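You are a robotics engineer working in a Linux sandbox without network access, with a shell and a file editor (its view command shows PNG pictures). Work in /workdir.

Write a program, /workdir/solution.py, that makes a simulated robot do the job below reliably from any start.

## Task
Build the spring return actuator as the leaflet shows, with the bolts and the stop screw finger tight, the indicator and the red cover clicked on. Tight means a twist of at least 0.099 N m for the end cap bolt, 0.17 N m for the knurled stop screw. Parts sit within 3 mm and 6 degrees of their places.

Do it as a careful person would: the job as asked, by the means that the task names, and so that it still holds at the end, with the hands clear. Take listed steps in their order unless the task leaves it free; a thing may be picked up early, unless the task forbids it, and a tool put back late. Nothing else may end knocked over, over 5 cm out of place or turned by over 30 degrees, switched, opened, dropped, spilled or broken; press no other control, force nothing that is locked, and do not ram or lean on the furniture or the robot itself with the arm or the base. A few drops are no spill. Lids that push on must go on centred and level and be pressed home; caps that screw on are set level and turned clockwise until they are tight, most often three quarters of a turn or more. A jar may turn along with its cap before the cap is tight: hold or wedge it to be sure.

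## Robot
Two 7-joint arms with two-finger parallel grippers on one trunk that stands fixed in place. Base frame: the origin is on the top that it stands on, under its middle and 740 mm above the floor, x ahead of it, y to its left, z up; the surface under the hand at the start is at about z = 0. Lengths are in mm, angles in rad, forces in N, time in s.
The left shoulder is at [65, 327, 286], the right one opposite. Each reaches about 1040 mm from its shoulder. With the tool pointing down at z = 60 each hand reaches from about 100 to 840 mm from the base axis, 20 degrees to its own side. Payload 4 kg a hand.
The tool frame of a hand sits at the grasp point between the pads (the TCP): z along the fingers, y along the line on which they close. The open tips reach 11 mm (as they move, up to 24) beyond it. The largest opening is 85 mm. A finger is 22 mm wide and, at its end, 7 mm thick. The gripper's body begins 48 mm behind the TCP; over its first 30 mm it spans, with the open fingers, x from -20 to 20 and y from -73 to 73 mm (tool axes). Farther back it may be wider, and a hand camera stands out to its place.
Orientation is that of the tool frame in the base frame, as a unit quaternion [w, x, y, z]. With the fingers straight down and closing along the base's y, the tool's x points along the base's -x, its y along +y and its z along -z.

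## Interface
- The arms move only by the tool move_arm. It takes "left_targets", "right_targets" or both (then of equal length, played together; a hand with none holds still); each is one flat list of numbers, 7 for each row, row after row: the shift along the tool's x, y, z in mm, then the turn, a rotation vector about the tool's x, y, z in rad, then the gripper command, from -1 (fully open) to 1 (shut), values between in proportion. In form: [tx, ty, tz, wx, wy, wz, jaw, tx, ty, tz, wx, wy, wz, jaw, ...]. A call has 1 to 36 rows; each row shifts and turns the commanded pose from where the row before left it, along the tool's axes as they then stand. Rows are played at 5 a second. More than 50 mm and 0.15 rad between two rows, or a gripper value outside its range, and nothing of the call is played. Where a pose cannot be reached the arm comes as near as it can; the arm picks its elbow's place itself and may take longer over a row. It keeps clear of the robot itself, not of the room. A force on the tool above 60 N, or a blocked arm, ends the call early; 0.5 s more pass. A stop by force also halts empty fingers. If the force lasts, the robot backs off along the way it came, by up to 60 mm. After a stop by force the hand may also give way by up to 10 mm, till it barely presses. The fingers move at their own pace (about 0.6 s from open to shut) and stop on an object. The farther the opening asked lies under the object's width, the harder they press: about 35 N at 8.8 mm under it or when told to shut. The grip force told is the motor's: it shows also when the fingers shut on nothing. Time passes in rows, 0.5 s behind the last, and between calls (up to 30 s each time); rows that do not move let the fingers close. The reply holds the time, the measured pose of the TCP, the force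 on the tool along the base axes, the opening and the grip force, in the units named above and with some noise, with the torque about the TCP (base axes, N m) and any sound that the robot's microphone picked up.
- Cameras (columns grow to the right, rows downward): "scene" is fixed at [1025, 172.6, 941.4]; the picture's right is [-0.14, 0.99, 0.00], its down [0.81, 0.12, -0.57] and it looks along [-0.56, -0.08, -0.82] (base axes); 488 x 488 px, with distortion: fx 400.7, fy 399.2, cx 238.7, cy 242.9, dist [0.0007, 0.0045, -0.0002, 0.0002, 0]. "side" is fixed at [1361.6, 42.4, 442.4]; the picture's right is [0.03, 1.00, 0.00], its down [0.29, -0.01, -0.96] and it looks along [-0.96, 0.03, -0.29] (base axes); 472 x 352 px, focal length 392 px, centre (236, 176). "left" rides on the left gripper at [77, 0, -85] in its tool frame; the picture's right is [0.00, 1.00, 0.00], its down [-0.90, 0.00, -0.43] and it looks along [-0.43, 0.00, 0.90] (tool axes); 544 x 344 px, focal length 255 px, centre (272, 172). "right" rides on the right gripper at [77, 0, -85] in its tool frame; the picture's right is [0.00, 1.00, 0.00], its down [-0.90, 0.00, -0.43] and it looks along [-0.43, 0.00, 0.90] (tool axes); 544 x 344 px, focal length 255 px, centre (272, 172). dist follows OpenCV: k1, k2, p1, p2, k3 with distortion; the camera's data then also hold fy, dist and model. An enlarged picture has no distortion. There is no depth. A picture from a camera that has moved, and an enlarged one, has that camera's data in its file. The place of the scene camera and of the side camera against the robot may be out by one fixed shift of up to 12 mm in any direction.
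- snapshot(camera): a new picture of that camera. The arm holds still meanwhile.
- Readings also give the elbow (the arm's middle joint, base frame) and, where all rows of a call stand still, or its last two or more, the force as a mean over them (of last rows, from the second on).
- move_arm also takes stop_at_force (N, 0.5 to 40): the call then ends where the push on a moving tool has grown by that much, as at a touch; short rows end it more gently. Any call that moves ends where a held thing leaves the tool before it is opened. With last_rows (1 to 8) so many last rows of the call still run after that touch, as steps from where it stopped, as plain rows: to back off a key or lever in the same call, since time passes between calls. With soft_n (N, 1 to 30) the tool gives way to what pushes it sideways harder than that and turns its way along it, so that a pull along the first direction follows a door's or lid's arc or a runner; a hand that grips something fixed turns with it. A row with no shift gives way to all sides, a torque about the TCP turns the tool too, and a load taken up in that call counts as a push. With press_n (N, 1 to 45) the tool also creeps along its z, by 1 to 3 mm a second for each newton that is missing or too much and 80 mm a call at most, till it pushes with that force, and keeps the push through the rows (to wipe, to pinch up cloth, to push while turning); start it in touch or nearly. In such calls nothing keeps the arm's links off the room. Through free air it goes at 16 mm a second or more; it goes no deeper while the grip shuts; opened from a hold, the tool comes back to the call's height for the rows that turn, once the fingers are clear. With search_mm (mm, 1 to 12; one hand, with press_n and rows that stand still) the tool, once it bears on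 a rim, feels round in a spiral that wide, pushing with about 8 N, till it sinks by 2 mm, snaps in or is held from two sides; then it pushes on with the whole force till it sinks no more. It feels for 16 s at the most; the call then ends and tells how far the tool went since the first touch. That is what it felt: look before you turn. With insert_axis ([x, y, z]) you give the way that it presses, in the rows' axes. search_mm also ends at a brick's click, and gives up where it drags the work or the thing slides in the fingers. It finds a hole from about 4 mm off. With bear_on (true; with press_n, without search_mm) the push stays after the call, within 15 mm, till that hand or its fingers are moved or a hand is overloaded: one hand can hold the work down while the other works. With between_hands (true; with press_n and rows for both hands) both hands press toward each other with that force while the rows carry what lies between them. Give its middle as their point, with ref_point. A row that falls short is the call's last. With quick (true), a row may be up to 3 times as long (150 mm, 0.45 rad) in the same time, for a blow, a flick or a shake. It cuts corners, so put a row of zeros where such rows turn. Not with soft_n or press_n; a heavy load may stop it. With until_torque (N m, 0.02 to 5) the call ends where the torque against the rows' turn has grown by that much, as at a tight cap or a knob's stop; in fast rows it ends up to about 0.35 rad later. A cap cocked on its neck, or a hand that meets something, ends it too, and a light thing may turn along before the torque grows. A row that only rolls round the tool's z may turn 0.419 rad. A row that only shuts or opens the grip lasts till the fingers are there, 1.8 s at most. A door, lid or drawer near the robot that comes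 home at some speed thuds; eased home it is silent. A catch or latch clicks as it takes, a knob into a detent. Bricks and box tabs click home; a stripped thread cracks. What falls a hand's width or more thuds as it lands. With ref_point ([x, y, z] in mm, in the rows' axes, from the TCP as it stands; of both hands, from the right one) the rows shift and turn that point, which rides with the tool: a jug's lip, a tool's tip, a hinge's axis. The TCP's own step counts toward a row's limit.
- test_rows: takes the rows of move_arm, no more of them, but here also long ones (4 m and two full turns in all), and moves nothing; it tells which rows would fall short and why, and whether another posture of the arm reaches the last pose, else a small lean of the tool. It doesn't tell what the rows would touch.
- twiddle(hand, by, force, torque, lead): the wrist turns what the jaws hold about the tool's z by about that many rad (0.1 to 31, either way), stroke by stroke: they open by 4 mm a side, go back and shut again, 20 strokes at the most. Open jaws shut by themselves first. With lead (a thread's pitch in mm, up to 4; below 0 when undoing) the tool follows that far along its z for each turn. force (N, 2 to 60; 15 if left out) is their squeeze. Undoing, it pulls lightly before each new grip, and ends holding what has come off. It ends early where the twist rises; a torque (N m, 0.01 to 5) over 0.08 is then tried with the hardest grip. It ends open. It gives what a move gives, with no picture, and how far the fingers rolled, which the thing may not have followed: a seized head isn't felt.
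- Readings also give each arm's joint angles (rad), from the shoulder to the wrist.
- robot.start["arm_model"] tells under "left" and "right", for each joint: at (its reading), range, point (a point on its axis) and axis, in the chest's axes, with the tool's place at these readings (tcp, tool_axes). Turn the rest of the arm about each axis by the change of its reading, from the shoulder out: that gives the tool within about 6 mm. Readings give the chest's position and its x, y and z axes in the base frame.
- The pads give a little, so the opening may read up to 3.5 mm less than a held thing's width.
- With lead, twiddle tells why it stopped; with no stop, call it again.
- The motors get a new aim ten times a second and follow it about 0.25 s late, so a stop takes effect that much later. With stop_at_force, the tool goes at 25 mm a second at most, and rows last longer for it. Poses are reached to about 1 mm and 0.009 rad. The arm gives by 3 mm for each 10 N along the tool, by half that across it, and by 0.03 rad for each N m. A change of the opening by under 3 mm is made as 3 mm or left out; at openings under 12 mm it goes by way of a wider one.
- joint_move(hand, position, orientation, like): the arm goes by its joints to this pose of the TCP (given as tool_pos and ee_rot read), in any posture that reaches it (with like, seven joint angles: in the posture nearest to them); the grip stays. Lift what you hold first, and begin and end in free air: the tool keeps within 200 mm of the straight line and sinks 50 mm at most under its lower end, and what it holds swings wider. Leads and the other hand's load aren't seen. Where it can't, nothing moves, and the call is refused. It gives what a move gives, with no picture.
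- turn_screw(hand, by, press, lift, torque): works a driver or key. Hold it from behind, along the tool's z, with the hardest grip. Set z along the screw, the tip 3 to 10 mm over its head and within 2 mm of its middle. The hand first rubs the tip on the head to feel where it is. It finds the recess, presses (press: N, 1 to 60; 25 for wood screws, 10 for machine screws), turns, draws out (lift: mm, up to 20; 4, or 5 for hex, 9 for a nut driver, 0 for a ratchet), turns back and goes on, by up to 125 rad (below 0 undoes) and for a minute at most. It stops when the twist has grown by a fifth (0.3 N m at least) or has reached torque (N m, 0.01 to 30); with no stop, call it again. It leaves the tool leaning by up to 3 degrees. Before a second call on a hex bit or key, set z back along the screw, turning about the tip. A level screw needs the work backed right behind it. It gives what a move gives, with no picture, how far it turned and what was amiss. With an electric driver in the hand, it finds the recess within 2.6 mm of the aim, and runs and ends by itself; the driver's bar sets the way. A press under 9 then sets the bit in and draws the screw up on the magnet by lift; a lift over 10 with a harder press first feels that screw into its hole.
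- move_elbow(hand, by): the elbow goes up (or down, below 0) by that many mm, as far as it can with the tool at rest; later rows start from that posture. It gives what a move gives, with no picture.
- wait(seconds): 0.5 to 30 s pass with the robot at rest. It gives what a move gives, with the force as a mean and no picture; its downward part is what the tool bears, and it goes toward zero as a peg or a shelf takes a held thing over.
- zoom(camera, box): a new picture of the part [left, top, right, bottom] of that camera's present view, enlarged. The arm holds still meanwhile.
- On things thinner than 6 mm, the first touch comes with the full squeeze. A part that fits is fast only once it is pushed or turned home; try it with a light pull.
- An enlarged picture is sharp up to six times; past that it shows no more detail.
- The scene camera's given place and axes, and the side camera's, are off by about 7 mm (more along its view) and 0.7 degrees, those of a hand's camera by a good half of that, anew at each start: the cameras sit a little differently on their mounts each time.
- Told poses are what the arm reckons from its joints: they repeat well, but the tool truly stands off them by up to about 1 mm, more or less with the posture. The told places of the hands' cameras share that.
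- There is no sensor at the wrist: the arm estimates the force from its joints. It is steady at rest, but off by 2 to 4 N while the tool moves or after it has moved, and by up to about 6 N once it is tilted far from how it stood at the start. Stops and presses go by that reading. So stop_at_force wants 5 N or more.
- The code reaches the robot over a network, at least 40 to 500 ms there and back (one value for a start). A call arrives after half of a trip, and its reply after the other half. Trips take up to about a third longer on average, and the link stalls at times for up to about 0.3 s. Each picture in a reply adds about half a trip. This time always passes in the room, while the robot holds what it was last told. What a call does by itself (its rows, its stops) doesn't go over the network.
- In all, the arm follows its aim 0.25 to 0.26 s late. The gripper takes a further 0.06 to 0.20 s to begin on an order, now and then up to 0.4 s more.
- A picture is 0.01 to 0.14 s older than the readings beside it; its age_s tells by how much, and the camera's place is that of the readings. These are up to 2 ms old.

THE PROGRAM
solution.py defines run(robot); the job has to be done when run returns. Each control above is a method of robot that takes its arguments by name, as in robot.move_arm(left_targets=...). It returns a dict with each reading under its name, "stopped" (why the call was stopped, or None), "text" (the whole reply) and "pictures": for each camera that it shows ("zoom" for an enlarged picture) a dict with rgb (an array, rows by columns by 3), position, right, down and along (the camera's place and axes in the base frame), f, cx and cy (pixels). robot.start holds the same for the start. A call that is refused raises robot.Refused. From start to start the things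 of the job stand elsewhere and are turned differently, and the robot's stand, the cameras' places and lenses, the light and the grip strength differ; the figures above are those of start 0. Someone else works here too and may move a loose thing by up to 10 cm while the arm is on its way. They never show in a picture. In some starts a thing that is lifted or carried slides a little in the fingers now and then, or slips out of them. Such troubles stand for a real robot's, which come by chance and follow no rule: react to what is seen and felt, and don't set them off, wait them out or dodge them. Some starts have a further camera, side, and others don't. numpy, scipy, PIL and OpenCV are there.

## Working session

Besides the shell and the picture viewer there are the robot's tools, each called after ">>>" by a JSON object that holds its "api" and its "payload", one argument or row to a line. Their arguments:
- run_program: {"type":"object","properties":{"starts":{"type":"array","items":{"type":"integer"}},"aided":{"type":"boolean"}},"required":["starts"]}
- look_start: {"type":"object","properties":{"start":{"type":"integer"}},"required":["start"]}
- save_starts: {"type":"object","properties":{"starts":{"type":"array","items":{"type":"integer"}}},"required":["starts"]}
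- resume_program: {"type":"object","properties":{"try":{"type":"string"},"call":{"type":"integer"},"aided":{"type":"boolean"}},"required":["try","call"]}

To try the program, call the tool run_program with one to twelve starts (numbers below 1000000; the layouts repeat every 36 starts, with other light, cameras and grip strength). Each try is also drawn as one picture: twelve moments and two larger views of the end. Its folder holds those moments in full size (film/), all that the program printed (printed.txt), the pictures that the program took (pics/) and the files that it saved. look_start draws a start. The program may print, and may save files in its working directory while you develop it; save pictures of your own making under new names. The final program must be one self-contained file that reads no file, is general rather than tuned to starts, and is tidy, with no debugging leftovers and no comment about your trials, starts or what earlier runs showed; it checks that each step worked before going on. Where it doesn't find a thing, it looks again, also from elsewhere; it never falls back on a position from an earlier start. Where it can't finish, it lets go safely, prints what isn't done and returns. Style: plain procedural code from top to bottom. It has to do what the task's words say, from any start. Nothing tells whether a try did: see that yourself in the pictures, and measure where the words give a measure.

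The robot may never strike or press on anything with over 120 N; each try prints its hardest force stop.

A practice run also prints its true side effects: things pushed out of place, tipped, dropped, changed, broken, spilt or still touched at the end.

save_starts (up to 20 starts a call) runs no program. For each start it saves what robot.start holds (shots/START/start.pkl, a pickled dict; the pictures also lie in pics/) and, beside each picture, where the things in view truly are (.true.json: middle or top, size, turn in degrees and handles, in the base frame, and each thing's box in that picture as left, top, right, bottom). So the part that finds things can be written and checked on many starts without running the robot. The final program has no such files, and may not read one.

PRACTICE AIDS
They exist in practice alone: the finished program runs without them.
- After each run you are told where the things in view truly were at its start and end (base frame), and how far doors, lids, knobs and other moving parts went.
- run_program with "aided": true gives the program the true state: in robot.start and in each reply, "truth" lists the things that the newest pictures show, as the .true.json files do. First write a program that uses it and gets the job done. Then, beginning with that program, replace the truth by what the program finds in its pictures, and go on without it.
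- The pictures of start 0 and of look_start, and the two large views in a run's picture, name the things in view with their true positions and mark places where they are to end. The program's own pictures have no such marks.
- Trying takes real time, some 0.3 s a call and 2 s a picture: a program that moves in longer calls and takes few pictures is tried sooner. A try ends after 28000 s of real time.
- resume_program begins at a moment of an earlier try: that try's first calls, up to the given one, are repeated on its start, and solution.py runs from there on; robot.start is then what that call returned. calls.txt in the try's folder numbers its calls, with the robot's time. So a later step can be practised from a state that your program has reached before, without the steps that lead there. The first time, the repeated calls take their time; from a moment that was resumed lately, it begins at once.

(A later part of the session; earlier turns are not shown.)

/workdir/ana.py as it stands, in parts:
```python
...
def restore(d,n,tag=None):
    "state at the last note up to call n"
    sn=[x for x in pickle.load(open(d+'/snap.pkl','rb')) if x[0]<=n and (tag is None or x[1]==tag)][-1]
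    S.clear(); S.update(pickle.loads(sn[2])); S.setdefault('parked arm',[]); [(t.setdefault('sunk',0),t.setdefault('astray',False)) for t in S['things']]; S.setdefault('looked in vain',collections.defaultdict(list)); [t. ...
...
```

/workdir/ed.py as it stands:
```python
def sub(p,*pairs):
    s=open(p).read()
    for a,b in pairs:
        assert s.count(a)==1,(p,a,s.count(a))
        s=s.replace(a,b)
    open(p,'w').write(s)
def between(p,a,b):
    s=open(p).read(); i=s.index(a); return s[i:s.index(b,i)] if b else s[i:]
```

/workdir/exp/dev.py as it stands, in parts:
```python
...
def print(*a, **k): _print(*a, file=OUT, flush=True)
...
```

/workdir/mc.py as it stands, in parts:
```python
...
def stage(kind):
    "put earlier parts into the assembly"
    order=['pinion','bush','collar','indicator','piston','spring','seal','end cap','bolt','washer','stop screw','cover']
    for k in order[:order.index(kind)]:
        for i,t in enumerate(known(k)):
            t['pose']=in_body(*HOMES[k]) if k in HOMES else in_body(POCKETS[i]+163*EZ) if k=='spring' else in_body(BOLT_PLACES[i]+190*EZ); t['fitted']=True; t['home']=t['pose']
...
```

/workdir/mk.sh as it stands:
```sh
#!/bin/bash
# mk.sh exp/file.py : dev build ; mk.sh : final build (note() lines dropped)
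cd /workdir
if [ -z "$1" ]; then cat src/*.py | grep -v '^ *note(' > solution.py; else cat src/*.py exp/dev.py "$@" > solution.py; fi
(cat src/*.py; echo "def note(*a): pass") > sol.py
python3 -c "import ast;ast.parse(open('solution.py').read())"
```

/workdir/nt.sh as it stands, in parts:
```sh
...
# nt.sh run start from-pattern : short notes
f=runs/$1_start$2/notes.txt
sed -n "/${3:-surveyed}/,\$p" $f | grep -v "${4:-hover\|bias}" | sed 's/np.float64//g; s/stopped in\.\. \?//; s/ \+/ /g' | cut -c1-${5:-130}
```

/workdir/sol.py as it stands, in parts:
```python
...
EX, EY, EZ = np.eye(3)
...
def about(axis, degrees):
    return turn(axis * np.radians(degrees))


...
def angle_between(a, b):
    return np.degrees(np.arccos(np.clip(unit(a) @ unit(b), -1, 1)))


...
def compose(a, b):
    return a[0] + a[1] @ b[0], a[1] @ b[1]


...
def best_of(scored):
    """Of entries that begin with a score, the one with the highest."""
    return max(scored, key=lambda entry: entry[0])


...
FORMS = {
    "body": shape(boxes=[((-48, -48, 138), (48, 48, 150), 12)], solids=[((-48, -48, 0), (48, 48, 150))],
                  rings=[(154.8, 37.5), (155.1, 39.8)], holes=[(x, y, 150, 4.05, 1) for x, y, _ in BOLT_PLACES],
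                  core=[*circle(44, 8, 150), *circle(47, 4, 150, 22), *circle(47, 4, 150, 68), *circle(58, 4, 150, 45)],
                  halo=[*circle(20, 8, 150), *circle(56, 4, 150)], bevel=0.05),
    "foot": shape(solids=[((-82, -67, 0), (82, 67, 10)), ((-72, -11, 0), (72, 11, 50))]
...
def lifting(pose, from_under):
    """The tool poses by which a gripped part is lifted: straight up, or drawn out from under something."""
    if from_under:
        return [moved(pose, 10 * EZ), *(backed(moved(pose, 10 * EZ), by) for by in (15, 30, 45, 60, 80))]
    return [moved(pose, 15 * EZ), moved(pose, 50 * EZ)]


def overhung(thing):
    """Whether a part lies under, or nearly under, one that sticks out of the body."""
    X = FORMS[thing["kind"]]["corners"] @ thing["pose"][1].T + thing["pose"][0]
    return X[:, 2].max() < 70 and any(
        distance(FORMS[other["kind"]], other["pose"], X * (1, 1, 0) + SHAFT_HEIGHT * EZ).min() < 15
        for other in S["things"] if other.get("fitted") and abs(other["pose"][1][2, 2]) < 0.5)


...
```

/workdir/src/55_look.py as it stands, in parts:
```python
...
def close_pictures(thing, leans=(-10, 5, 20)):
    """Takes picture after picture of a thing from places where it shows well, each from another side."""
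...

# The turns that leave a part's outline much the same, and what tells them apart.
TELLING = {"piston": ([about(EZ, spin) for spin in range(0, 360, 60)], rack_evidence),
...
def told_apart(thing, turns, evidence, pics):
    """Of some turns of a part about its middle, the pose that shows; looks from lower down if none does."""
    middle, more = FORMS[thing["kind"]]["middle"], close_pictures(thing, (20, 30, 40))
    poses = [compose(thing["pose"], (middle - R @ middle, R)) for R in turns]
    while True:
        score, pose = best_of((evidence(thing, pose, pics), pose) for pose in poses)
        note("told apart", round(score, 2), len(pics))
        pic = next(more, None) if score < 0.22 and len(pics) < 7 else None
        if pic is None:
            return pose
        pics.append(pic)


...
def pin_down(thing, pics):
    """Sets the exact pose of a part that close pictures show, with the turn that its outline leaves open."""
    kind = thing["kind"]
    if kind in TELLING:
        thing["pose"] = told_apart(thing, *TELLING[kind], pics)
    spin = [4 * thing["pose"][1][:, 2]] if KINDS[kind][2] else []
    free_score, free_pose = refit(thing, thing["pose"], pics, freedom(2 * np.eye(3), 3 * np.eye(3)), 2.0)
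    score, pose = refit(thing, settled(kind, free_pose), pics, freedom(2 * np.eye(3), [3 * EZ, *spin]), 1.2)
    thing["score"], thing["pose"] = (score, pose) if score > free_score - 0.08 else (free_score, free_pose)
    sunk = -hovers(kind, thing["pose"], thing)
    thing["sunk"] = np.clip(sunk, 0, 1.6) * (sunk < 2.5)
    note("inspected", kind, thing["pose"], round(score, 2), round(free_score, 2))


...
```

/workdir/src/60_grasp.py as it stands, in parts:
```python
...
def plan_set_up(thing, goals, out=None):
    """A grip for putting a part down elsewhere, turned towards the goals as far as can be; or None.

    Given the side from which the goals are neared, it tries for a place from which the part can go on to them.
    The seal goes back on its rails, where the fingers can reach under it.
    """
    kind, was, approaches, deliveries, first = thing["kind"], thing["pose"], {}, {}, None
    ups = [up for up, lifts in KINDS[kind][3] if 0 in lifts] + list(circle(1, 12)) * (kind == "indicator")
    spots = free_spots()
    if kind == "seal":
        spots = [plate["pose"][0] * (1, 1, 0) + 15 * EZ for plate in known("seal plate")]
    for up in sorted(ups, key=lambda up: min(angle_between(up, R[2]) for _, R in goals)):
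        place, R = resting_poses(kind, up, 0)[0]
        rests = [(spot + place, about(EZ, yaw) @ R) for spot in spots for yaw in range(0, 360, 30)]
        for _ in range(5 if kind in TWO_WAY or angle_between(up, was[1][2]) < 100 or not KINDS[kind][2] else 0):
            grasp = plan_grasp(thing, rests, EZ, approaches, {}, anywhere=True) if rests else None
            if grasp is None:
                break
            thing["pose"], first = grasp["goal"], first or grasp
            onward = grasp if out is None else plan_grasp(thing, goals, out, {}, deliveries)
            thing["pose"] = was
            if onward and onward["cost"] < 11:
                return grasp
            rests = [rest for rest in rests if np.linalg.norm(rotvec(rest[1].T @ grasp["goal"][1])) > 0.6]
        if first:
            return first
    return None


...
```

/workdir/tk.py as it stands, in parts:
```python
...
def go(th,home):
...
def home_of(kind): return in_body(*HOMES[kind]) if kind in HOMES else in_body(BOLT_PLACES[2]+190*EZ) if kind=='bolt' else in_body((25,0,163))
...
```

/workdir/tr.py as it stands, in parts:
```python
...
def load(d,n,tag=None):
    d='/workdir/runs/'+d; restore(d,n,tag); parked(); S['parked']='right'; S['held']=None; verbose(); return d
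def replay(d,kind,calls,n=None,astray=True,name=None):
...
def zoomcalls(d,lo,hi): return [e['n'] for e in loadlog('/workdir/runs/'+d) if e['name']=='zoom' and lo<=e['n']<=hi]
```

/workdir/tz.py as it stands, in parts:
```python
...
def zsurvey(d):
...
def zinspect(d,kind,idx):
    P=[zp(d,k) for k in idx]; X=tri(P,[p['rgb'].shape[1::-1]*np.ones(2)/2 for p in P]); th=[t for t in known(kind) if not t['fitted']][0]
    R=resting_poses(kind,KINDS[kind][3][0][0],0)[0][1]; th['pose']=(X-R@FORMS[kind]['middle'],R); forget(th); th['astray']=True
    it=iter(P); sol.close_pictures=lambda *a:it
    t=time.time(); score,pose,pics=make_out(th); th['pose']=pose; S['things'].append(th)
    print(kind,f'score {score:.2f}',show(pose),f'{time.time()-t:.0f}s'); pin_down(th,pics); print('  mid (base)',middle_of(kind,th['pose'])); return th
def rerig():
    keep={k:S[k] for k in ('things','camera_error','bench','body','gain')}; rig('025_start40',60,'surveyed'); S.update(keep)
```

View /workdir/v/a.png

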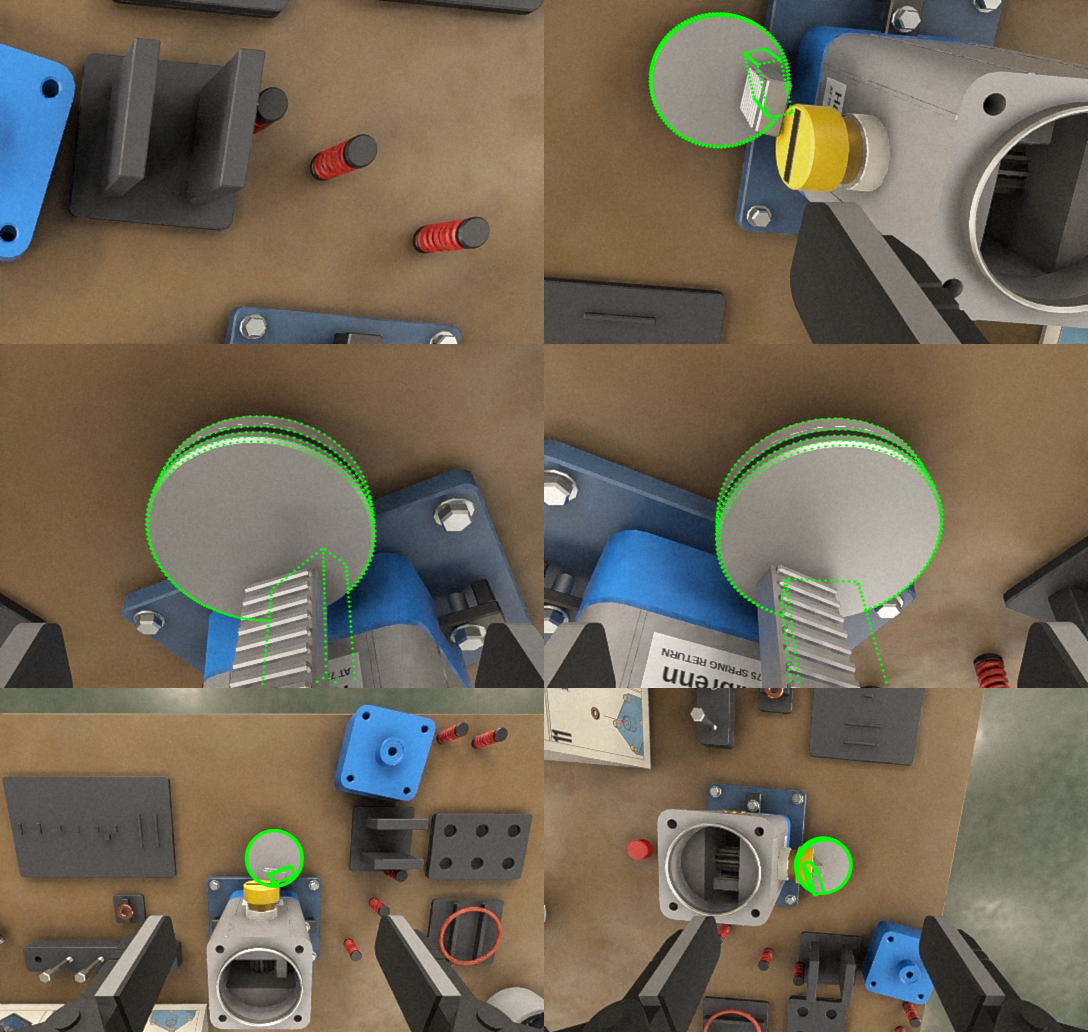

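```bash
cd /workdir && python3 - <<'EOF'
from ed import *
old=between('src/55_look.py','# The turns that leave a part','    while True:\n        score, pose = best_of((evidence')
sub('src/55_look.py',(old,'''# What shows which way a part is turned, where its outline doesn't.
TELLING = {"piston": rack_evidence, "indicator": bar_evidence, "cover": hollow_evidence}


def told_apart(thing, pics):
    """Of the turns that leave a part's outline much the same, the pose that shows; looks from lower if none does."""
    kind, face_down = thing["kind"], thing["pose"][1][2, 2] < -0.3
    flips, spins = {"piston": ((0,), range(0, 360, 10 if face_down else 60)),
                    "indicator": ((0, 180), range(0, 180, 10)), "cover": ((0, 180), (0,))}[kind]
    middle, more, evidence = FORMS[kind]["middle"][2] * EZ, close_pictures(thing, (20, 30, 40)), TELLING[kind]
    turns = [about(EY, flip) @ about(EZ, spin) for flip in flips for spin in spins]
    poses = [compose(thing["pose"], (middle - R @ middle, R)) for R in turns]
'''),('told_apart(thing, *TELLING[kind], pics)','told_apart(thing, pics)'))
sub('src/60_grasp.py',('angle_between(up, was[1][2]) < 100','angle_between(up, was[1][2]) < 115'))
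EOF
./mk.sh /dev/null; cat > t_b.py <<'EOF'
from tz import *
d=zsurvey('026_start24'); stage('piston')
th=zinspect(d,'piston',[110,111]); rerig(); go(th,home_of('piston'))
EOF
cat > t_a.py <<'EOF'
from tr import *
# regression: normal inspections
for d in ('024_start15','024_start18'):
    sn=[x for x in pickle.load(open('runs/'+d+'/snap.pkl','rb')) if x[1]=='inspected']
    txt=[l for l in open('runs/'+d+'/notes.txt') if ' inspected ' in l]
    for x,l in zip(sn,txt):
        kind=l.split('inspected ')[1].split(' B[')[0]
        if kind in('spring','bolt') and x[0]%3: continue
        print('WAS',l[:110].strip())
        calls=zoomcalls(d,x[0]-9,x[0])
        try: replay(d,kind,calls[-2:],x[0],astray=False)
        except Exception as e: print('ERR',repr(e))
EOF
export OMP_NUM_THREADS=1; (timeout 400 python3 t_a.py > v/ta.txt 2>&1 &) ; timeout 400 python3 t_b.py; sleep 5; grep -v "mid" v/ta.txt | cut -c1-120
```

```text
piston score 0.68 B[-14. -96.  17.] up[ 0.01  0.21 -0.98] z@82 38s
      told apart 0.22 2
      inspected piston B[-14. -96.  17.] up[ 0.21 -0.01 -0.98] z@83 T168.0 0.77 0.79
  mid (base) [460.02  84.53  41.17]
piston B[-14. -96.  17.] up[ 0.21 -0.01 -0.98] z@83
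      grasp piston None
      set up piston left (150, 2.5, -14, 180, 195, 74.2) B[  78. -129.   39.] up[-0.98  0.    0.19] z@-165 T79.0 8.164464972571574
      bias piston [0. 0. 0.] [0. 0. 0.] 0.0
      grasp piston ((30, 5, 2, 180, 165, 16), np.float64(5.9), 30)
      bias piston [0. 0. 0.] [0. 0. 0.] 0.0
   INSERT 8s cpu, robot 44s
WAS [70 t=131] inspected pinion B[ 160.36 -134.15   19.12] T90.0 z@-90 x@-179.9 0.54 0.54
024_start15 pinion [68, 70] score 0.54 B[ 160. -134.   19.] up[ 1.   -0.   -0.01] z@-90 2s
      inspected pinion B[ 160. -134.   19.] up[ 1. -0.  0.] z@-90 T90.0 0.54 0.54
WAS [111 t=191] inspected bush B[ 218.95 -129.2    23.82] T90.0 z@-90 x@-179.5 0.59 0.56
024_start15 bush [109, 111] score 0.56 B[ 219. -129.   24.] up[ 1.   -0.    0.01] z@-90 3s
      inspected bush B[ 219. -129.   24.] up[ 1. -0.  0.] z@-90 T90.0 0.59 0.56
WAS [165 t=287] inspected collar B[ 270.47 -133.64   20.73] T90.0 z@-91 x@-0.5 0.58 0.64
024_start15 collar [162, 165] score 0.64 B[ 270. -134.   21.] up[ 1.    0.   -0.01] z@89 2s
      inspected collar B[ 270. -134.   21.] up[ 1. -0.  0.] z@89 T90.0 0.58 0.64
WAS [205 t=346] inspected indicator B[ 324.55 -134.42   25.19] T90.0 z@-89 x@0.5 0.65 0.70
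024_start15 indicator [203, 205] score 0.70 B[ 325. -134.   25.] up[-0.    1.    0.01] z@-90 3s
      told apart 0.56 2
      inspected indicator B[ 325. -134.   25.] up[-0.01  1.   -0.  ] z@-89 T90.0 0.65 0.7
WAS [253 t=434] inspected piston B[-147.9   -44.16   36.21] T44.6 z@157 x@-23.4 0.78 0.78
024_start15 piston [251, 253] score 0.78 B[-148.  -44.   36.] up[0.7  0.01 0.71] z@157 4s
      told apart 0.31 2
      inspected piston B[-148.  -44.   36.] up[0.7  0.01 0.71] z@157 T44.6 0.78 0.78
WAS [411 t=695] inspected spring B[-50.99  74.58  18.22] T0.0 z@156 x@-45.4 0.90 0.90
024_start15 spring [408, 411] score 0.89 B[-51.  75.  18.] up[0. 0. 1.] z@150 2s
      inspected spring B[-51.  75.  18.] up[0. 0. 1.] z@150 T0.0 0.9 0.89
WAS [441 t=753] inspected spring B[-222.36 -252.69   18.06] T0.0 z@-110 x@-45.4 0.98 0.97
024_start15 spring [438, 441] score 0.97 B[-222. -253.   18.] up[-0.  0.  1.] z@-106 1s
      inspected spring B[-222. -253.   18.] up[-0.  0.  1.] z@-106 T0.0 0.98 0.97
WAS [468 t=798] inspected seal B[-300.05   19.21   17.29] T0.0 z@-132 x@-45.4 0.97 0.94
024_start15 seal [466, 468] score 0.94 B[-300.   19.   17.] up[ 0. -0.  1.] z@48 0s
      inspected seal B[-300.   19.   17.] up[ 0. -0.  1.] z@48 T0.0 0.97 0.94
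WAS [534 t=890] inspected end cap B[ -73.31 -218.57    0.02] T0.0 z@-56 x@1.8 0.73 0.74
024_start15 end cap [532, 534] score 0.74 B[ -73. -219.   -0.] up[0. 0. 1.] z@-145 2s
      inspected end cap B[ -73. -219.    0.] up[-0.  0.  1.] z@-55 T0.0 0.73 0.74
WAS [579 t=962] inspected bolt B[147.73  55.33  53.26] T0.0 z@20 x@-1.5 0.67 0.64
024_start15 bolt [577, 579] score 0.63 B[148.  55.  53.] up[ 0.01 -0.01  1.  ] z@110 2s
      inspected bolt B[148.  55.  53.] up[-0. -0.  1.] z@20 T0.0 0.67 0.63
WAS [606 t=1000] inspected bolt B[193.67  55.46  53.24] T0.0 z@5 x@-1.3 0.69 0.67
024_start15 bolt [604, 606] score 0.68 B[194.  55.  53.] up[ 0.   -0.01  1.  ] z@92 2s
      inspected bolt B[194.  55.  53.] up[-0. -0.  1.] z@2 T0.0 0.69 0.67
WAS [766 t=1887] inspected washer B[199.96 -16.14  15.23] T0.0 z@49 x@-45.4 0.55 0.51
024_start15 washer [763, 766] score 0.51 B[200. -16.  15.] up[-0.   -0.02  1.  ] z@44 1s
      inspected washer B[200. -16.  15.] up[ 0. -0.  1.] z@49 T0.0 0.55 0.51
WAS [798 t=1934] inspected stop screw B[ 257.67 -224.81   10.86] T90.0 z@-144 x@126.1 0.70 0.69
024_start15 stop screw [795, 798] score 0.69 B[ 258. -225.   11.] up[ 1. -0.  0.] z@-144 2s
      inspected stop screw B[ 258. -225.   11.] up[ 1. -0. -0.] z@-144 T90.0 0.7 0.69
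WAS [846 t=2179] inspected cover B[  5.51 207.01  -0.84] T0.0 z@-47 x@-45.4 0.96 0.97
024_start15 cover [844, 846] score 0.97 B[  5. 207.  -1.] up[-0.01  0.    1.  ] z@-47 1s
      told apart 0.4 2
      inspected cover B[  6. 207.  -1.] up[-0.  0.  1.] z@-47 T0.0 0.96 0.97
WAS [47 t=100] inspected pinion B[ 160.06 -134.87   17.01] T90.0 z@-90 x@179.6 0.54 0.54
024_start18 pinion [45, 47] score 0.54 B[ 160. -135.   17.] up[ 1. -0.  0.] z@-90 3s
      inspected pinion B[ 160. -135.   17.] up[ 1. -0. -0.] z@-90 T90.0 0.54 0.54
WAS [85 t=158] inspected pinion B[  93.47 -254.18   11.66] T90.0 z@-83 x@6.7 0.58 0.58
024_start18 pinion [83, 85] score 0.58 B[  93. -254.   12.] up[ 1.  0. -0.] z@-83 2s
      inspected pinion B[  93. -254.   12.] up[1. 0. 0.] z@-83 T90.0 0.58 0.58
WAS [126 t=216] inspected bush B[ 218.52 -129.49   22.6 ] T90.0 z@-90 x@-0.4 0.55 0.57
024_start18 bush [124, 126] score 0.66 B[ 218. -130.   22.] up[1.   0.   0.04] z@-88 3s
      inspected bush B[ 218. -129.   22.] up[ 1. -0.  0.] z@-90 T90.0 0.56 0.58
WAS [178 t=307] inspected collar B[ 271.17 -134.27   19.22] T91.9 z@-92 x@-177.0 0.56 0.68
024_start18 collar [175, 178] score 0.68 B[ 271. -134.   19.] up[ 0.94 -0.33 -0.03] z@-92 2s
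      inspected collar B[ 271. -134.   19.] up[ 0.94 -0.33 -0.03] z@-92 T91.9 0.57 0.68
WAS [235 t=395] inspected indicator B[ 324.64 -134.23   23.55] T90.0 z@-93 x@-2.5 0.58 0.59
024_start18 indicator [231, 235] score 0.72 B[ 324. -134.   24.] up[0.   1.   0.01] z@-91 2s
      told apart 0.47 2
      inspected indicator B[ 324. -134.   23.] up[0.01 1.   0.  ] z@-91 T90.0 0.66 0.7
WAS [285 t=478] inspected piston B[-185.05  -66.42   70.79] T11.3 z@88 x@70.8 0.74 0.74
024_start18 piston [283, 285] score 0.74 B[-185.  -66.   71.] up[-0.19 -0.06  0.98] z@88 4s
      told apart 0.28 2
      inspected piston B[-185.  -66.   71.] up[-0.19 -0.06  0.98] z@88 T11.3 0.74 0.74
WAS [324 t=545] inspected spring B[-445.3  -193.53   18.04] T0.0 z@-61 x@-45.7 0.81 0.80
024_start18 spring [321, 324] score 0.81 B[-445. -194.   18.] up[-0.01  0.    1.  ] z@-62 1s
      inspected spring B[-445. -194.   18.] up[-0.  0.  1.] z@-62 T0.0 0.81 0.8
```

```bash
cd /workdir && grep -H "^real" runs/024*/notes.txt runs/025*/notes.txt runs/022*/notes.txt | sed 's/runs.//; s/.notes.txt//' | tr '\n' ';'; for s in 20 21 22 23 24 25 26; do tail -1 runs/026_start$s/calls.txt 2>/dev/null; ls runs/026_start$s | tr '\n' ' '; ls runs/026_start$s/pics | wc -l; done; df -h /workdir | tail -1; du -sh runs; free -m
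```

```text
024_start11:real 2579 cpu 172;024_start14:real 530 cpu 90;024_start15:real 2543 cpu 194;024_start16:real 2247 cpu 179;024_start17:real 595 cpu 102;024_start18:real 2449 cpu 180;024_start19:real 2333 cpu 171;024_start8:real 2488 cpu 163;025_start36:real 1891 cpu 259;025_start38:real 1496 cpu 216;025_start39:real 6612 cpu 1438;025_start40:real 3328 cpu 282;025_start42:real 2428 cpu 241;025_start43:real 3879 cpu 371;025_start44:real 4299 cpu 311;025_start47:real 1916 cpu 253;025_start48:real 711 cpu 101;025_start55:real 2344 cpu 255;022_start1:real 1880 cpu 191;022_start10:real 1811 cpu 174;022_start13:real 1850 cpu 185;022_start2:real 1778 cpu 189;022_start4:real 1949 cpu 175;022_start5:real 1985 cpu 190;022_start7:real 1951 cpu 182;022_start9:real 2161 cpu 242;pics printed.txt solution.py 416
pics printed.txt solution.py 448
pics printed.txt solution.py 466
pics printed.txt solution.py 446
pics printed.txt solution.py 788
pics printed.txt solution.py 466
pics printed.txt solution.py 462
/dev/vda        252G  8.6G   73G  11% /
7.0G	runs
               total        used        free      shared  buff/cache   available
Mem:            3984         406        3046          13         796        3577
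Swap:              0           0           0
```

```bash
cd /workdir
rm -rf runs/017_* runs/019_* runs/020_* runs/021_*; ./mk.sh /dev/null; awk 'length>120' src/*.py | grep -v "note(" ; python3 -m pyflakes sol.py 2>/dev/null | head
```

```text
(no output)
```

>>> {"api": "run_program", "payload": {
  "starts": [29,30,31,32,33,34,35,60,63,64],
  "aided": false
}}

```text
start 29: the program ran to its end; ended at 2346 s after 966 calls; force stops 0; side effects: none; picture: runs/027_start29/film.png
truly, at the start (base frame, mm): actuator pinion middle [608.0, 184.0, 19.0], turned 45.0 degrees; pinion bush middle [645.0, 229.0, 23.0], turned 45.0 degrees; thrust collar middle [686.0, 262.0, 21.0], turned 45.0 degrees; actuator piston middle [284.0, 249.0, 18.0], turned 118.0 degrees; return spring middle [446.0, 68.0, 19.0], turned -112.0 degrees; return spring middle [169.0, -166.0, 19.0], turned -30.0 degrees; return spring middle [526.0, 39.0, 19.0], turned 71.0 degrees; return spring middle [491.0, -92.0, 19.0], turned 142.0 degrees; return spring middle [497.0, -37.0, 19.0], turned -162.0 degrees; return spring middle [352.0, -61.0, 25.0], turned -120.0 degrees; end cap seal middle [172.0, -26.0, 17.0], turned 45.0 degrees; actuator end cap middle [252.0, 77.0, 26.0], turned -115.0 degrees; sealing washer middle [553.0, 296.0, 16.0], turned 45.0 degrees; indicator cap middle [724.0, 300.0, 25.0], turned 45.0 degrees; end cap bolt middle [465.0, 310.0, 34.0], turned 45.0 degrees; end cap bolt middle [498.0, 342.0, 34.0], turned 45.0 degrees
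truly, at the end (base frame, mm): actuator pinion middle [410.0, 156.0, 100.0], turned 45.0 degrees; pinion bush middle [433.0, 133.0, 100.0], turned 45.0 degrees; thrust collar middle [443.0, 122.0, 99.0], turned 45.0 degrees; actuator piston middle [400.0, 166.0, 125.0], turned 45.0 degrees; return spring middle [406.0, 141.0, 163.0], turned -52.0 degrees; return spring middle [417.0, 184.0, 163.0], turned 12.0 degrees; return spring middle [424.0, 159.0, 163.0], turned 98.0 degrees; return spring middle [393.0, 190.0, 163.0], turned -128.0 degrees; return spring middle [382.0, 148.0, 163.0], turned -102.0 degrees; return spring middle [375.0, 172.0, 163.0], turned 60.0 degrees; end cap seal middle [400.0, 166.0, 152.0], turned 105.0 degrees; actuator end cap middle [399.0, 166.0, 180.0], turned -135.0 degrees; sealing washer middle [399.0, 166.0, 205.0], turned 74.0 degrees; indicator cap middle [452.0, 114.0, 99.0], turned 45.0 degrees; end cap bolt middle [400.0, 217.0, 170.0], turned 5.0 degrees; end cap bolt middle [400.0, 115.0, 170.0], turned 74.0 degrees
The actuator is built.

start 30: the program ran to its end; ended at 1328 s after 513 calls; force stops 0; side effects: act bush on the floor; act leaflet on the floor; picture: runs/027_start30/film.png
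truly, at the start (base frame, mm): actuator pinion middle [573.0, 219.0, 19.0], turned 45.0 degrees; pinion bush middle [609.0, 265.0, 23.0], turned 45.0 degrees; thrust collar middle [650.0, 297.0, 21.0], turned 45.0 degrees; actuator piston middle [329.0, 329.0, 18.0], turned -46.0 degrees; return spring middle [453.0, 128.0, 19.0], turned 27.0 degrees; return spring middle [499.0, 55.0, 19.0], turned -26.0 degrees; return spring middle [263.0, 221.0, 19.0], turned -90.0 degrees; return spring middle [175.0, -247.0, 19.0], turned -63.0 degrees; return spring middle [219.0, -235.0, 19.0], turned 40.0 degrees; return spring middle [149.0, -157.0, 19.0], turned 23.0 degrees; end cap seal middle [138.0, 4.0, 17.0], turned 45.0 degrees; actuator end cap middle [147.0, 169.0, 26.0], turned -22.0 degrees; sealing washer middle [517.0, 331.0, 16.0], turned 45.0 degrees; indicator cap middle [689.0, 335.0, 25.0], turned 45.0 degrees; end cap bolt middle [430.0, 345.0, 34.0], turned 45.0 degrees; end cap bolt middle [462.0, 378.0, 34.0], turned 45.0 degrees
truly, at the end (base frame, mm): actuator pinion middle [375.0, 191.0, 99.0], turned 45.0 degrees; pinion bush middle [2428.0, 527.0, -723.0], turned -143.0 degrees; thrust collar middle [650.0, 297.0, 21.0], turned 45.0 degrees; actuator piston middle [329.0, 329.0, 18.0], turned -46.0 degrees; return spring middle [453.0, 128.0, 19.0], turned 27.0 degrees; return spring middle [499.0, 55.0, 19.0], turned -26.0 degrees; return spring middle [263.0, 221.0, 19.0], turned -90.0 degrees; return spring middle [175.0, -247.0, 19.0], turned -63.0 degrees; return spring middle [219.0, -235.0, 19.0], turned 40.0 degrees; return spring middle [149.0, -157.0, 19.0], turned 23.0 degrees; end cap seal middle [138.0, 4.0, 17.0], turned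 45.0 degrees; actuator end cap middle [147.0, 169.0, 26.0], turned -22.0 degrees; sealing washer middle [517.0, 331.0, 16.0], turned 45.0 degrees; indicator cap middle [689.0, 335.0, 25.0], turned 45.0 degrees; end cap bolt middle [430.0, 345.0, 34.0], turned 45.0 degrees; end cap bolt middle [462.0, 378.0, 34.0], turned 45.0 degrees
Not done: bush, collar, indicator, piston, springs, seal, end cap, bolts, washer, stop screw, cover.

start 31: the program ran to its end; ended at 2313 s after 938 calls; force stops 0; side effects: none; picture: runs/027_start31/film.png
truly, at the start (base frame, mm): actuator pinion middle [573.0, 148.0, 19.0], turned 45.0 degrees; pinion bush middle [610.0, 194.0, 23.0], turned 45.0 degrees; thrust collar middle [651.0, 226.0, 21.0], turned 45.0 degrees; actuator piston middle [192.0, -256.0, 19.0], turned -53.0 degrees; return spring middle [320.0, -210.0, 19.0], turned -143.0 degrees; return spring middle [433.0, -142.0, 19.0], turned 26.0 degrees; return spring middle [502.0, -10.0, 19.0], turned 42.0 degrees; return spring middle [242.0, -11.0, 19.0], turned 16.0 degrees; return spring middle [32.0, -162.0, 19.0], turned -90.0 degrees; return spring middle [375.0, 2.0, 19.0], turned -35.0 degrees; end cap seal middle [138.0, -67.0, 17.0], turned 45.0 degrees; actuator end cap middle [194.0, 104.0, 26.0], turned -9.0 degrees; sealing washer middle [518.0, 260.0, 16.0], turned 45.0 degrees; indicator cap middle [689.0, 264.0, 25.0], turned 45.0 degrees; end cap bolt middle [430.0, 274.0, 34.0], turned 45.0 degrees; end cap bolt middle [462.0, 307.0, 34.0], turned 45.0 degrees
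truly, at the end (base frame, mm): actuator pinion middle [375.0, 120.0, 99.0], turned 45.0 degrees; pinion bush middle [398.0, 98.0, 100.0], turned 45.0 degrees; thrust collar middle [408.0, 87.0, 99.0], turned 45.0 degrees; actuator piston middle [364.0, 130.0, 125.0], turned 46.0 degrees; return spring middle [371.0, 106.0, 163.0], turned -67.0 degrees; return spring middle [347.0, 113.0, 163.0], turned 87.0 degrees; return spring middle [389.0, 125.0, 163.0], turned 74.0 degrees; return spring middle [340.0, 137.0, 163.0], turned 91.0 degrees; return spring middle [381.0, 148.0, 163.0], turned 91.0 degrees; return spring middle [357.0, 154.0, 163.0], turned -64.0 degrees; end cap seal middle [365.0, 131.0, 152.0], turned 163.0 degrees; actuator end cap middle [364.0, 131.0, 180.0], turned -45.0 degrees; sealing washer middle [364.0, 131.0, 205.0], turned 60.0 degrees; indicator cap middle [417.0, 78.0, 99.0], turned 45.0 degrees; end cap bolt middle [415.0, 131.0, 170.0], turned 64.0 degrees; end cap bolt middle [313.0, 131.0, 170.0], turned 57.0 degrees
The actuator is built.

start 32: the program ran to its end; ended at 2723 s after 1107 calls; force stops 0; side effects: none; picture: runs/027_start32/film.png
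truly, at the start (base frame, mm): actuator pinion middle [573.0, 149.0, 19.0], turned 45.0 degrees; pinion bush middle [609.0, 194.0, 23.0], turned 45.0 degrees; thrust collar middle [650.0, 227.0, 21.0], turned 45.0 degrees; actuator piston middle [444.0, -17.0, 18.0], turned 90.0 degrees; return spring middle [306.0, -127.0, 19.0], turned -88.0 degrees; return spring middle [324.0, -229.0, 19.0], turned -52.0 degrees; return spring middle [460.0, 86.0, 19.0], turned 68.0 degrees; return spring middle [361.0, -194.0, 19.0], turned 171.0 degrees; return spring middle [210.0, -100.0, 19.0], turned 173.0 degrees; return spring middle [497.0, -88.0, 19.0], turned 75.0 degrees; end cap seal middle [138.0, -67.0, 17.0], turned 45.0 degrees; actuator end cap middle [215.0, 60.0, 26.0], turned -37.0 degrees; sealing washer middle [517.0, 260.0, 16.0], turned 45.0 degrees; indicator cap middle [689.0, 265.0, 25.0], turned 45.0 degrees; end cap bolt middle [430.0, 275.0, 34.0], turned 45.0 degrees; end cap bolt middle [462.0, 307.0, 34.0], turned 45.0 degrees
truly, at the end (base frame, mm): actuator pinion middle [375.0, 120.0, 99.0], turned 45.0 degrees; pinion bush middle [397.0, 98.0, 100.0], turned 45.0 degrees; thrust collar middle [408.0, 87.0, 99.0], turned 45.0 degrees; actuator piston middle [365.0, 131.0, 125.0], turned 46.0 degrees; return spring middle [371.0, 106.0, 163.0], turned 0.0 degrees; return spring middle [340.0, 137.0, 163.0], turned 19.0 degrees; return spring middle [347.0, 112.0, 163.0], turned 159.0 degrees; return spring middle [358.0, 155.0, 163.0], turned -83.0 degrees; return spring middle [388.0, 125.0, 163.0], turned 105.0 degrees; end cap seal middle [364.0, 131.0, 152.0], turned -75.0 degrees; actuator end cap middle [365.0, 131.0, 180.0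], turned -45.0 degrees; sealing washer middle [364.0, 131.0, 206.0], turned 60.0 degrees; indicator cap middle [417.0, 78.0, 99.0], turned 45.0 degrees; end cap bolt middle [313.0, 131.0, 170.0], turned -12.0 degrees; end cap bolt middle [415.0, 131.0, 170.0], turned 18.0 degrees; end cap bolt middle [364.0, 80.0, 170.0], turned -6.0 degrees
Not done: stop screw, cover.

start 33: the program ran to its end; ended at 2556 s after 931 calls; force stops 0; side effects: none; picture: runs/027_start33/film.png
truly, at the start (base frame, mm): actuator pinion middle [573.0, 149.0, 19.0], turned 45.0 degrees; pinion bush middle [609.0, 194.0, 23.0], turned 45.0 degrees; thrust collar middle [650.0, 227.0, 21.0], turned 45.0 degrees; actuator piston middle [450.0, 22.0, 18.0], turned -48.0 degrees; return spring middle [525.0, -35.0, 19.0], turned -21.0 degrees; return spring middle [426.0, -135.0, 19.0], turned -112.0 degrees; return spring middle [422.0, -35.0, 19.0], turned -46.0 degrees; return spring middle [34.0, -231.0, 19.0], turned 85.0 degrees; return spring middle [306.0, 12.0, 19.0], turned 69.0 degrees; end cap seal middle [138.0, -67.0, 17.0], turned 45.0 degrees; actuator end cap middle [110.0, 109.0, 26.0], turned -113.0 degrees; sealing washer middle [517.0, 260.0, 16.0], turned 45.0 degrees; indicator cap middle [689.0, 265.0, 25.0], turned 45.0 degrees; end cap bolt middle [430.0, 275.0, 34.0], turned 45.0 degrees; end cap bolt middle [462.0, 307.0, 34.0], turned 45.0 degrees; end cap bolt middle [495.0, 340.0, 34.0], turned 45.0 degrees
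truly, at the end (base frame, mm): actuator pinion middle [375.0, 120.0, 100.0], turned 45.0 degrees; pinion bush middle [397.0, 98.0, 100.0], turned 45.0 degrees; thrust collar middle [408.0, 87.0, 99.0], turned 45.0 degrees; actuator piston middle [365.0, 131.0, 125.0], turned 44.0 degrees; return spring middle [388.0, 124.0, 163.0], turned 8.0 degrees; return spring middle [346.0, 114.0, 163.0], turned -160.0 degrees; return spring middle [359.0, 155.0, 163.0], turned -40.0 degrees; return spring middle [382.0, 148.0, 163.0], turned -5.0 degrees; return spring middle [371.0, 107.0, 163.0], turned 144.0 degrees; end cap seal middle [364.0, 130.0, 152.0], turned -15.0 degrees; actuator end cap middle [364.0, 131.0, 180.0], turned -135.0 degrees; sealing washer middle [364.0, 131.0, 205.0], turned 61.0 degrees; indicator cap middle [417.0, 78.0, 99.0], turned 45.0 degrees; end cap bolt middle [313.0, 131.0, 170.0], turned 48.0 degrees; end cap bolt middle [415.0, 131.0, 170.0], turned 12.0 degrees; end cap bolt middle [364.0, 80.0, 170.0], turned 54.0 degrees
The actuator is built.

start 34: the program ran to its end; ended at 2377 s after 866 calls; force stops 0; side effects: none; picture: runs/027_start34/film.png
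truly, at the start (base frame, mm): actuator pinion middle [573.0, 149.0, 19.0], turned 45.0 degrees; pinion bush middle [609.0, 194.0, 23.0], turned 45.0 degrees; thrust collar middle [650.0, 227.0, 21.0], turned 45.0 degrees; actuator piston middle [411.0, -147.0, 18.0], turned 47.0 degrees; return spring middle [154.0, -189.0, 19.0], turned -131.0 degrees; return spring middle [242.0, 9.0, 19.0], turned 27.0 degrees; return spring middle [122.0, -216.0, 19.0], turned -100.0 degrees; return spring middle [187.0, 43.0, 19.0], turned -102.0 degrees; return spring middle [444.0, 3.0, 19.0], turned -84.0 degrees; return spring middle [265.0, -216.0, 19.0], turned -10.0 degrees; end cap seal middle [138.0, -67.0, 17.0], turned 45.0 degrees; actuator end cap middle [208.0, 188.0, 26.0], turned -6.0 degrees; sealing washer middle [517.0, 260.0, 16.0], turned 45.0 degrees; indicator cap middle [689.0, 265.0, 25.0], turned 45.0 degrees; end cap bolt middle [430.0, 275.0, 34.0], turned 45.0 degrees; end cap bolt middle [462.0, 307.0, 34.0], turned 45.0 degrees
truly, at the end (base frame, mm): actuator pinion middle [375.0, 120.0, 99.0], turned 45.0 degrees; pinion bush middle [397.0, 98.0, 100.0], turned 45.0 degrees; thrust collar middle [408.0, 87.0, 99.0], turned 45.0 degrees; actuator piston middle [365.0, 131.0, 125.0], turned 45.0 degrees; return spring middle [340.0, 137.0, 163.0], turned -176.0 degrees; return spring middle [346.0, 113.0, 163.0], turned 87.0 degrees; return spring middle [382.0, 148.0, 163.0], turned -145.0 degrees; return spring middle [371.0, 107.0, 163.0], turned -27.0 degrees; return spring middle [389.0, 125.0, 163.0], turned -84.0 degrees; return spring middle [358.0, 155.0, 163.0], turned 97.0 degrees; end cap seal middle [365.0, 131.0, 152.0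], turned 165.0 degrees; actuator end cap middle [364.0, 131.0, 180.0], turned 45.0 degrees; sealing washer middle [364.0, 131.0, 205.0], turned 60.0 degrees; indicator cap middle [417.0, 78.0, 99.0], turned 45.0 degrees; end cap bolt middle [364.0, 80.0, 170.0], turned 50.0 degrees; end cap bolt middle [364.0, 182.0, 170.0], turned 14.0 degrees
The actuator is built.

start 35: the program ran to its end; ended at 2146 s after 870 calls; force stops 0; side effects: none; picture: runs/027_start35/film.png
truly, at the start (base frame, mm): actuator pinion middle [573.0, 219.0, 19.0], turned 45.0 degrees; pinion bush middle [609.0, 265.0, 23.0], turned 45.0 degrees; thrust collar middle [650.0, 297.0, 21.0], turned 45.0 degrees; actuator piston middle [293.0, 3.0, 51.0], turned -129.0 degrees; return spring middle [298.0, -119.0, 19.0], turned -10.0 degrees; return spring middle [129.0, -157.0, 19.0], turned 9.0 degrees; return spring middle [348.0, -154.0, 19.0], turned 107.0 degrees; return spring middle [456.0, 70.0, 19.0], turned 123.0 degrees; return spring middle [62.0, 51.0, 19.0], turned -68.0 degrees; return spring middle [500.0, 82.0, 19.0], turned 90.0 degrees; end cap seal middle [145.0, -3.0, 17.0], turned 45.0 degrees; actuator end cap middle [143.0, 182.0, 26.0], turned 26.0 degrees; sealing washer middle [517.0, 331.0, 16.0], turned 45.0 degrees; indicator cap middle [689.0, 335.0, 25.0], turned 45.0 degrees; end cap bolt middle [430.0, 345.0, 34.0], turned 45.0 degrees; end cap bolt middle [462.0, 378.0, 34.0], turned 45.0 degrees
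truly, at the end (base frame, mm): actuator pinion middle [375.0, 191.0, 99.0], turned 45.0 degrees; pinion bush middle [397.0, 168.0, 100.0], turned 45.0 degrees; thrust collar middle [408.0, 158.0, 99.0], turned 45.0 degrees; actuator piston middle [364.0, 201.0, 125.0], turned 44.0 degrees; return spring middle [370.0, 177.0, 163.0], turned 64.0 degrees; return spring middle [340.0, 209.0, 163.0], turned 23.0 degrees; return spring middle [358.0, 226.0, 163.0], turned -148.0 degrees; return spring middle [346.0, 184.0, 163.0], turned -178.0 degrees; return spring middle [388.0, 195.0, 163.0], turned 90.0 degrees; end cap seal middle [365.0, 202.0, 152.0], turned 164.0 degrees; actuator end cap middle [364.0, 201.0, 180.0], turned 45.0 degrees; sealing washer middle [363.0, 201.0, 205.0], turned 75.0 degrees; indicator cap middle [417.0, 149.0, 99.0], turned 45.0 degrees; end cap bolt middle [313.0, 202.0, 170.0], turned 66.0 degrees; end cap bolt middle [415.0, 202.0, 170.0], turned 30.0 degrees; end cap bolt middle [364.0, 151.0, 170.0], turned 68.0 degrees
The actuator is built.

start 60: the program ran to its end; ended at 2467 s after 861 calls; force stops 0; side effects: none; picture: runs/027_start60/film.png
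truly, at the start (base frame, mm): actuator pinion middle [608.0, 184.0, 19.0], turned 45.0 degrees; pinion bush middle [645.0, 229.0, 23.0], turned 45.0 degrees; thrust collar middle [686.0, 262.0, 21.0], turned 45.0 degrees; actuator piston middle [532.0, 25.0, 18.0], turned -35.0 degrees; return spring middle [376.0, -210.0, 19.0], turned 50.0 degrees; return spring middle [328.0, -14.0, 25.0], turned 84.0 degrees; return spring middle [413.0, -180.0, 19.0], turned 119.0 degrees; return spring middle [303.0, 33.0, 19.0], turned 16.0 degrees; return spring middle [197.0, -217.0, 19.0], turned 143.0 degrees; return spring middle [280.0, 103.0, 19.0], turned 53.0 degrees; end cap seal middle [173.0, -32.0, 17.0], turned 45.0 degrees; actuator end cap middle [454.0, -100.0, 26.0], turned -57.0 degrees; sealing washer middle [553.0, 296.0, 16.0], turned 45.0 degrees; indicator cap middle [724.0, 300.0, 25.0], turned 45.0 degrees; end cap bolt middle [465.0, 310.0, 34.0], turned 45.0 degrees; end cap bolt middle [498.0, 342.0, 34.0], turned 45.0 degrees
truly, at the end (base frame, mm): actuator pinion middle [410.0, 156.0, 99.0], turned 45.0 degrees; pinion bush middle [433.0, 133.0, 100.0], turned 45.0 degrees; thrust collar middle [443.0, 122.0, 99.0], turned 45.0 degrees; actuator piston middle [400.0, 166.0, 125.0], turned 46.0 degrees; return spring middle [393.0, 191.0, 163.0], turned -47.0 degrees; return spring middle [406.0, 142.0, 163.0], turned 92.0 degrees; return spring middle [417.0, 184.0, 163.0], turned 130.0 degrees; return spring middle [375.0, 173.0, 163.0], turned 129.0 degrees; end cap seal middle [400.0, 167.0, 152.0], turned 166.0 degrees; actuator end cap middle [399.0, 166.0, 180.0], turned -45.0 degrees; sealing washer middle [399.0, 167.0, 205.0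], turned 58.0 degrees; indicator cap middle [452.0, 114.0, 99.0], turned 45.0 degrees; end cap bolt middle [399.0, 217.0, 170.0], turned 81.0 degrees; end cap bolt middle [399.0, 115.0, 170.0], turned 14.0 degrees; end cap bolt middle [349.0, 166.0, 170.0], turned 70.0 degrees; end cap bolt middle [450.0, 166.0, 170.0], turned 71.0 degrees
The actuator is built.

start 63: the program ran to its end; ended at 2505 s after 951 calls; force stops 0; side effects: none; picture: runs/027_start63/film.png
truly, at the start (base frame, mm): actuator pinion middle [573.0, 148.0, 19.0], turned 45.0 degrees; pinion bush middle [610.0, 194.0, 23.0], turned 45.0 degrees; thrust collar middle [651.0, 226.0, 21.0], turned 45.0 degrees; actuator piston middle [356.0, -200.0, 18.0], turned 34.0 degrees; return spring middle [253.0, -282.0, 19.0], turned 134.0 degrees; return spring middle [296.0, 68.0, 19.0], turned -44.0 degrees; return spring middle [427.0, 88.0, 19.0], turned 140.0 degrees; return spring middle [183.0, 173.0, 19.0], turned -118.0 degrees; return spring middle [284.0, -8.0, 19.0], turned 90.0 degrees; return spring middle [172.0, -128.0, 19.0], turned -124.0 degrees; end cap seal middle [138.0, -67.0, 17.0], turned 45.0 degrees; actuator end cap middle [59.0, -162.0, 26.0], turned 42.0 degrees; sealing washer middle [518.0, 260.0, 16.0], turned 45.0 degrees; indicator cap middle [689.0, 264.0, 25.0], turned 45.0 degrees; end cap bolt middle [430.0, 274.0, 34.0], turned 45.0 degrees; end cap bolt middle [462.0, 307.0, 34.0], turned 45.0 degrees
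truly, at the end (base frame, mm): actuator pinion middle [375.0, 120.0, 99.0], turned 45.0 degrees; pinion bush middle [398.0, 98.0, 100.0], turned 45.0 degrees; thrust collar middle [408.0, 87.0, 99.0], turned 45.0 degrees; actuator piston middle [364.0, 130.0, 125.0], turned 46.0 degrees; return spring middle [340.0, 137.0, 163.0], turned -155.0 degrees; return spring middle [348.0, 112.0, 163.0], turned 91.0 degrees; return spring middle [389.0, 124.0, 163.0], turned 140.0 degrees; return spring middle [382.0, 148.0, 163.0], turned -71.0 degrees; return spring middle [358.0, 155.0, 163.0], turned 180.0 degrees; return spring middle [372.0, 107.0, 163.0], turned -19.0 degrees; end cap seal middle [364.0, 130.0, 152.0], turned -75.0 degrees; actuator end cap middle [365.0, 131.0, 180.0], turned -135.0 degrees; sealing washer middle [365.0, 131.0, 205.0], turned 60.0 degrees; indicator cap middle [417.0, 78.0, 99.0], turned 45.0 degrees; end cap bolt middle [364.0, 80.0, 170.0], turned 49.0 degrees; end cap bolt middle [364.0, 182.0, 170.0], turned 75.0 degrees
The actuator is built.

start 64: the simulator could not run this start; take another
```

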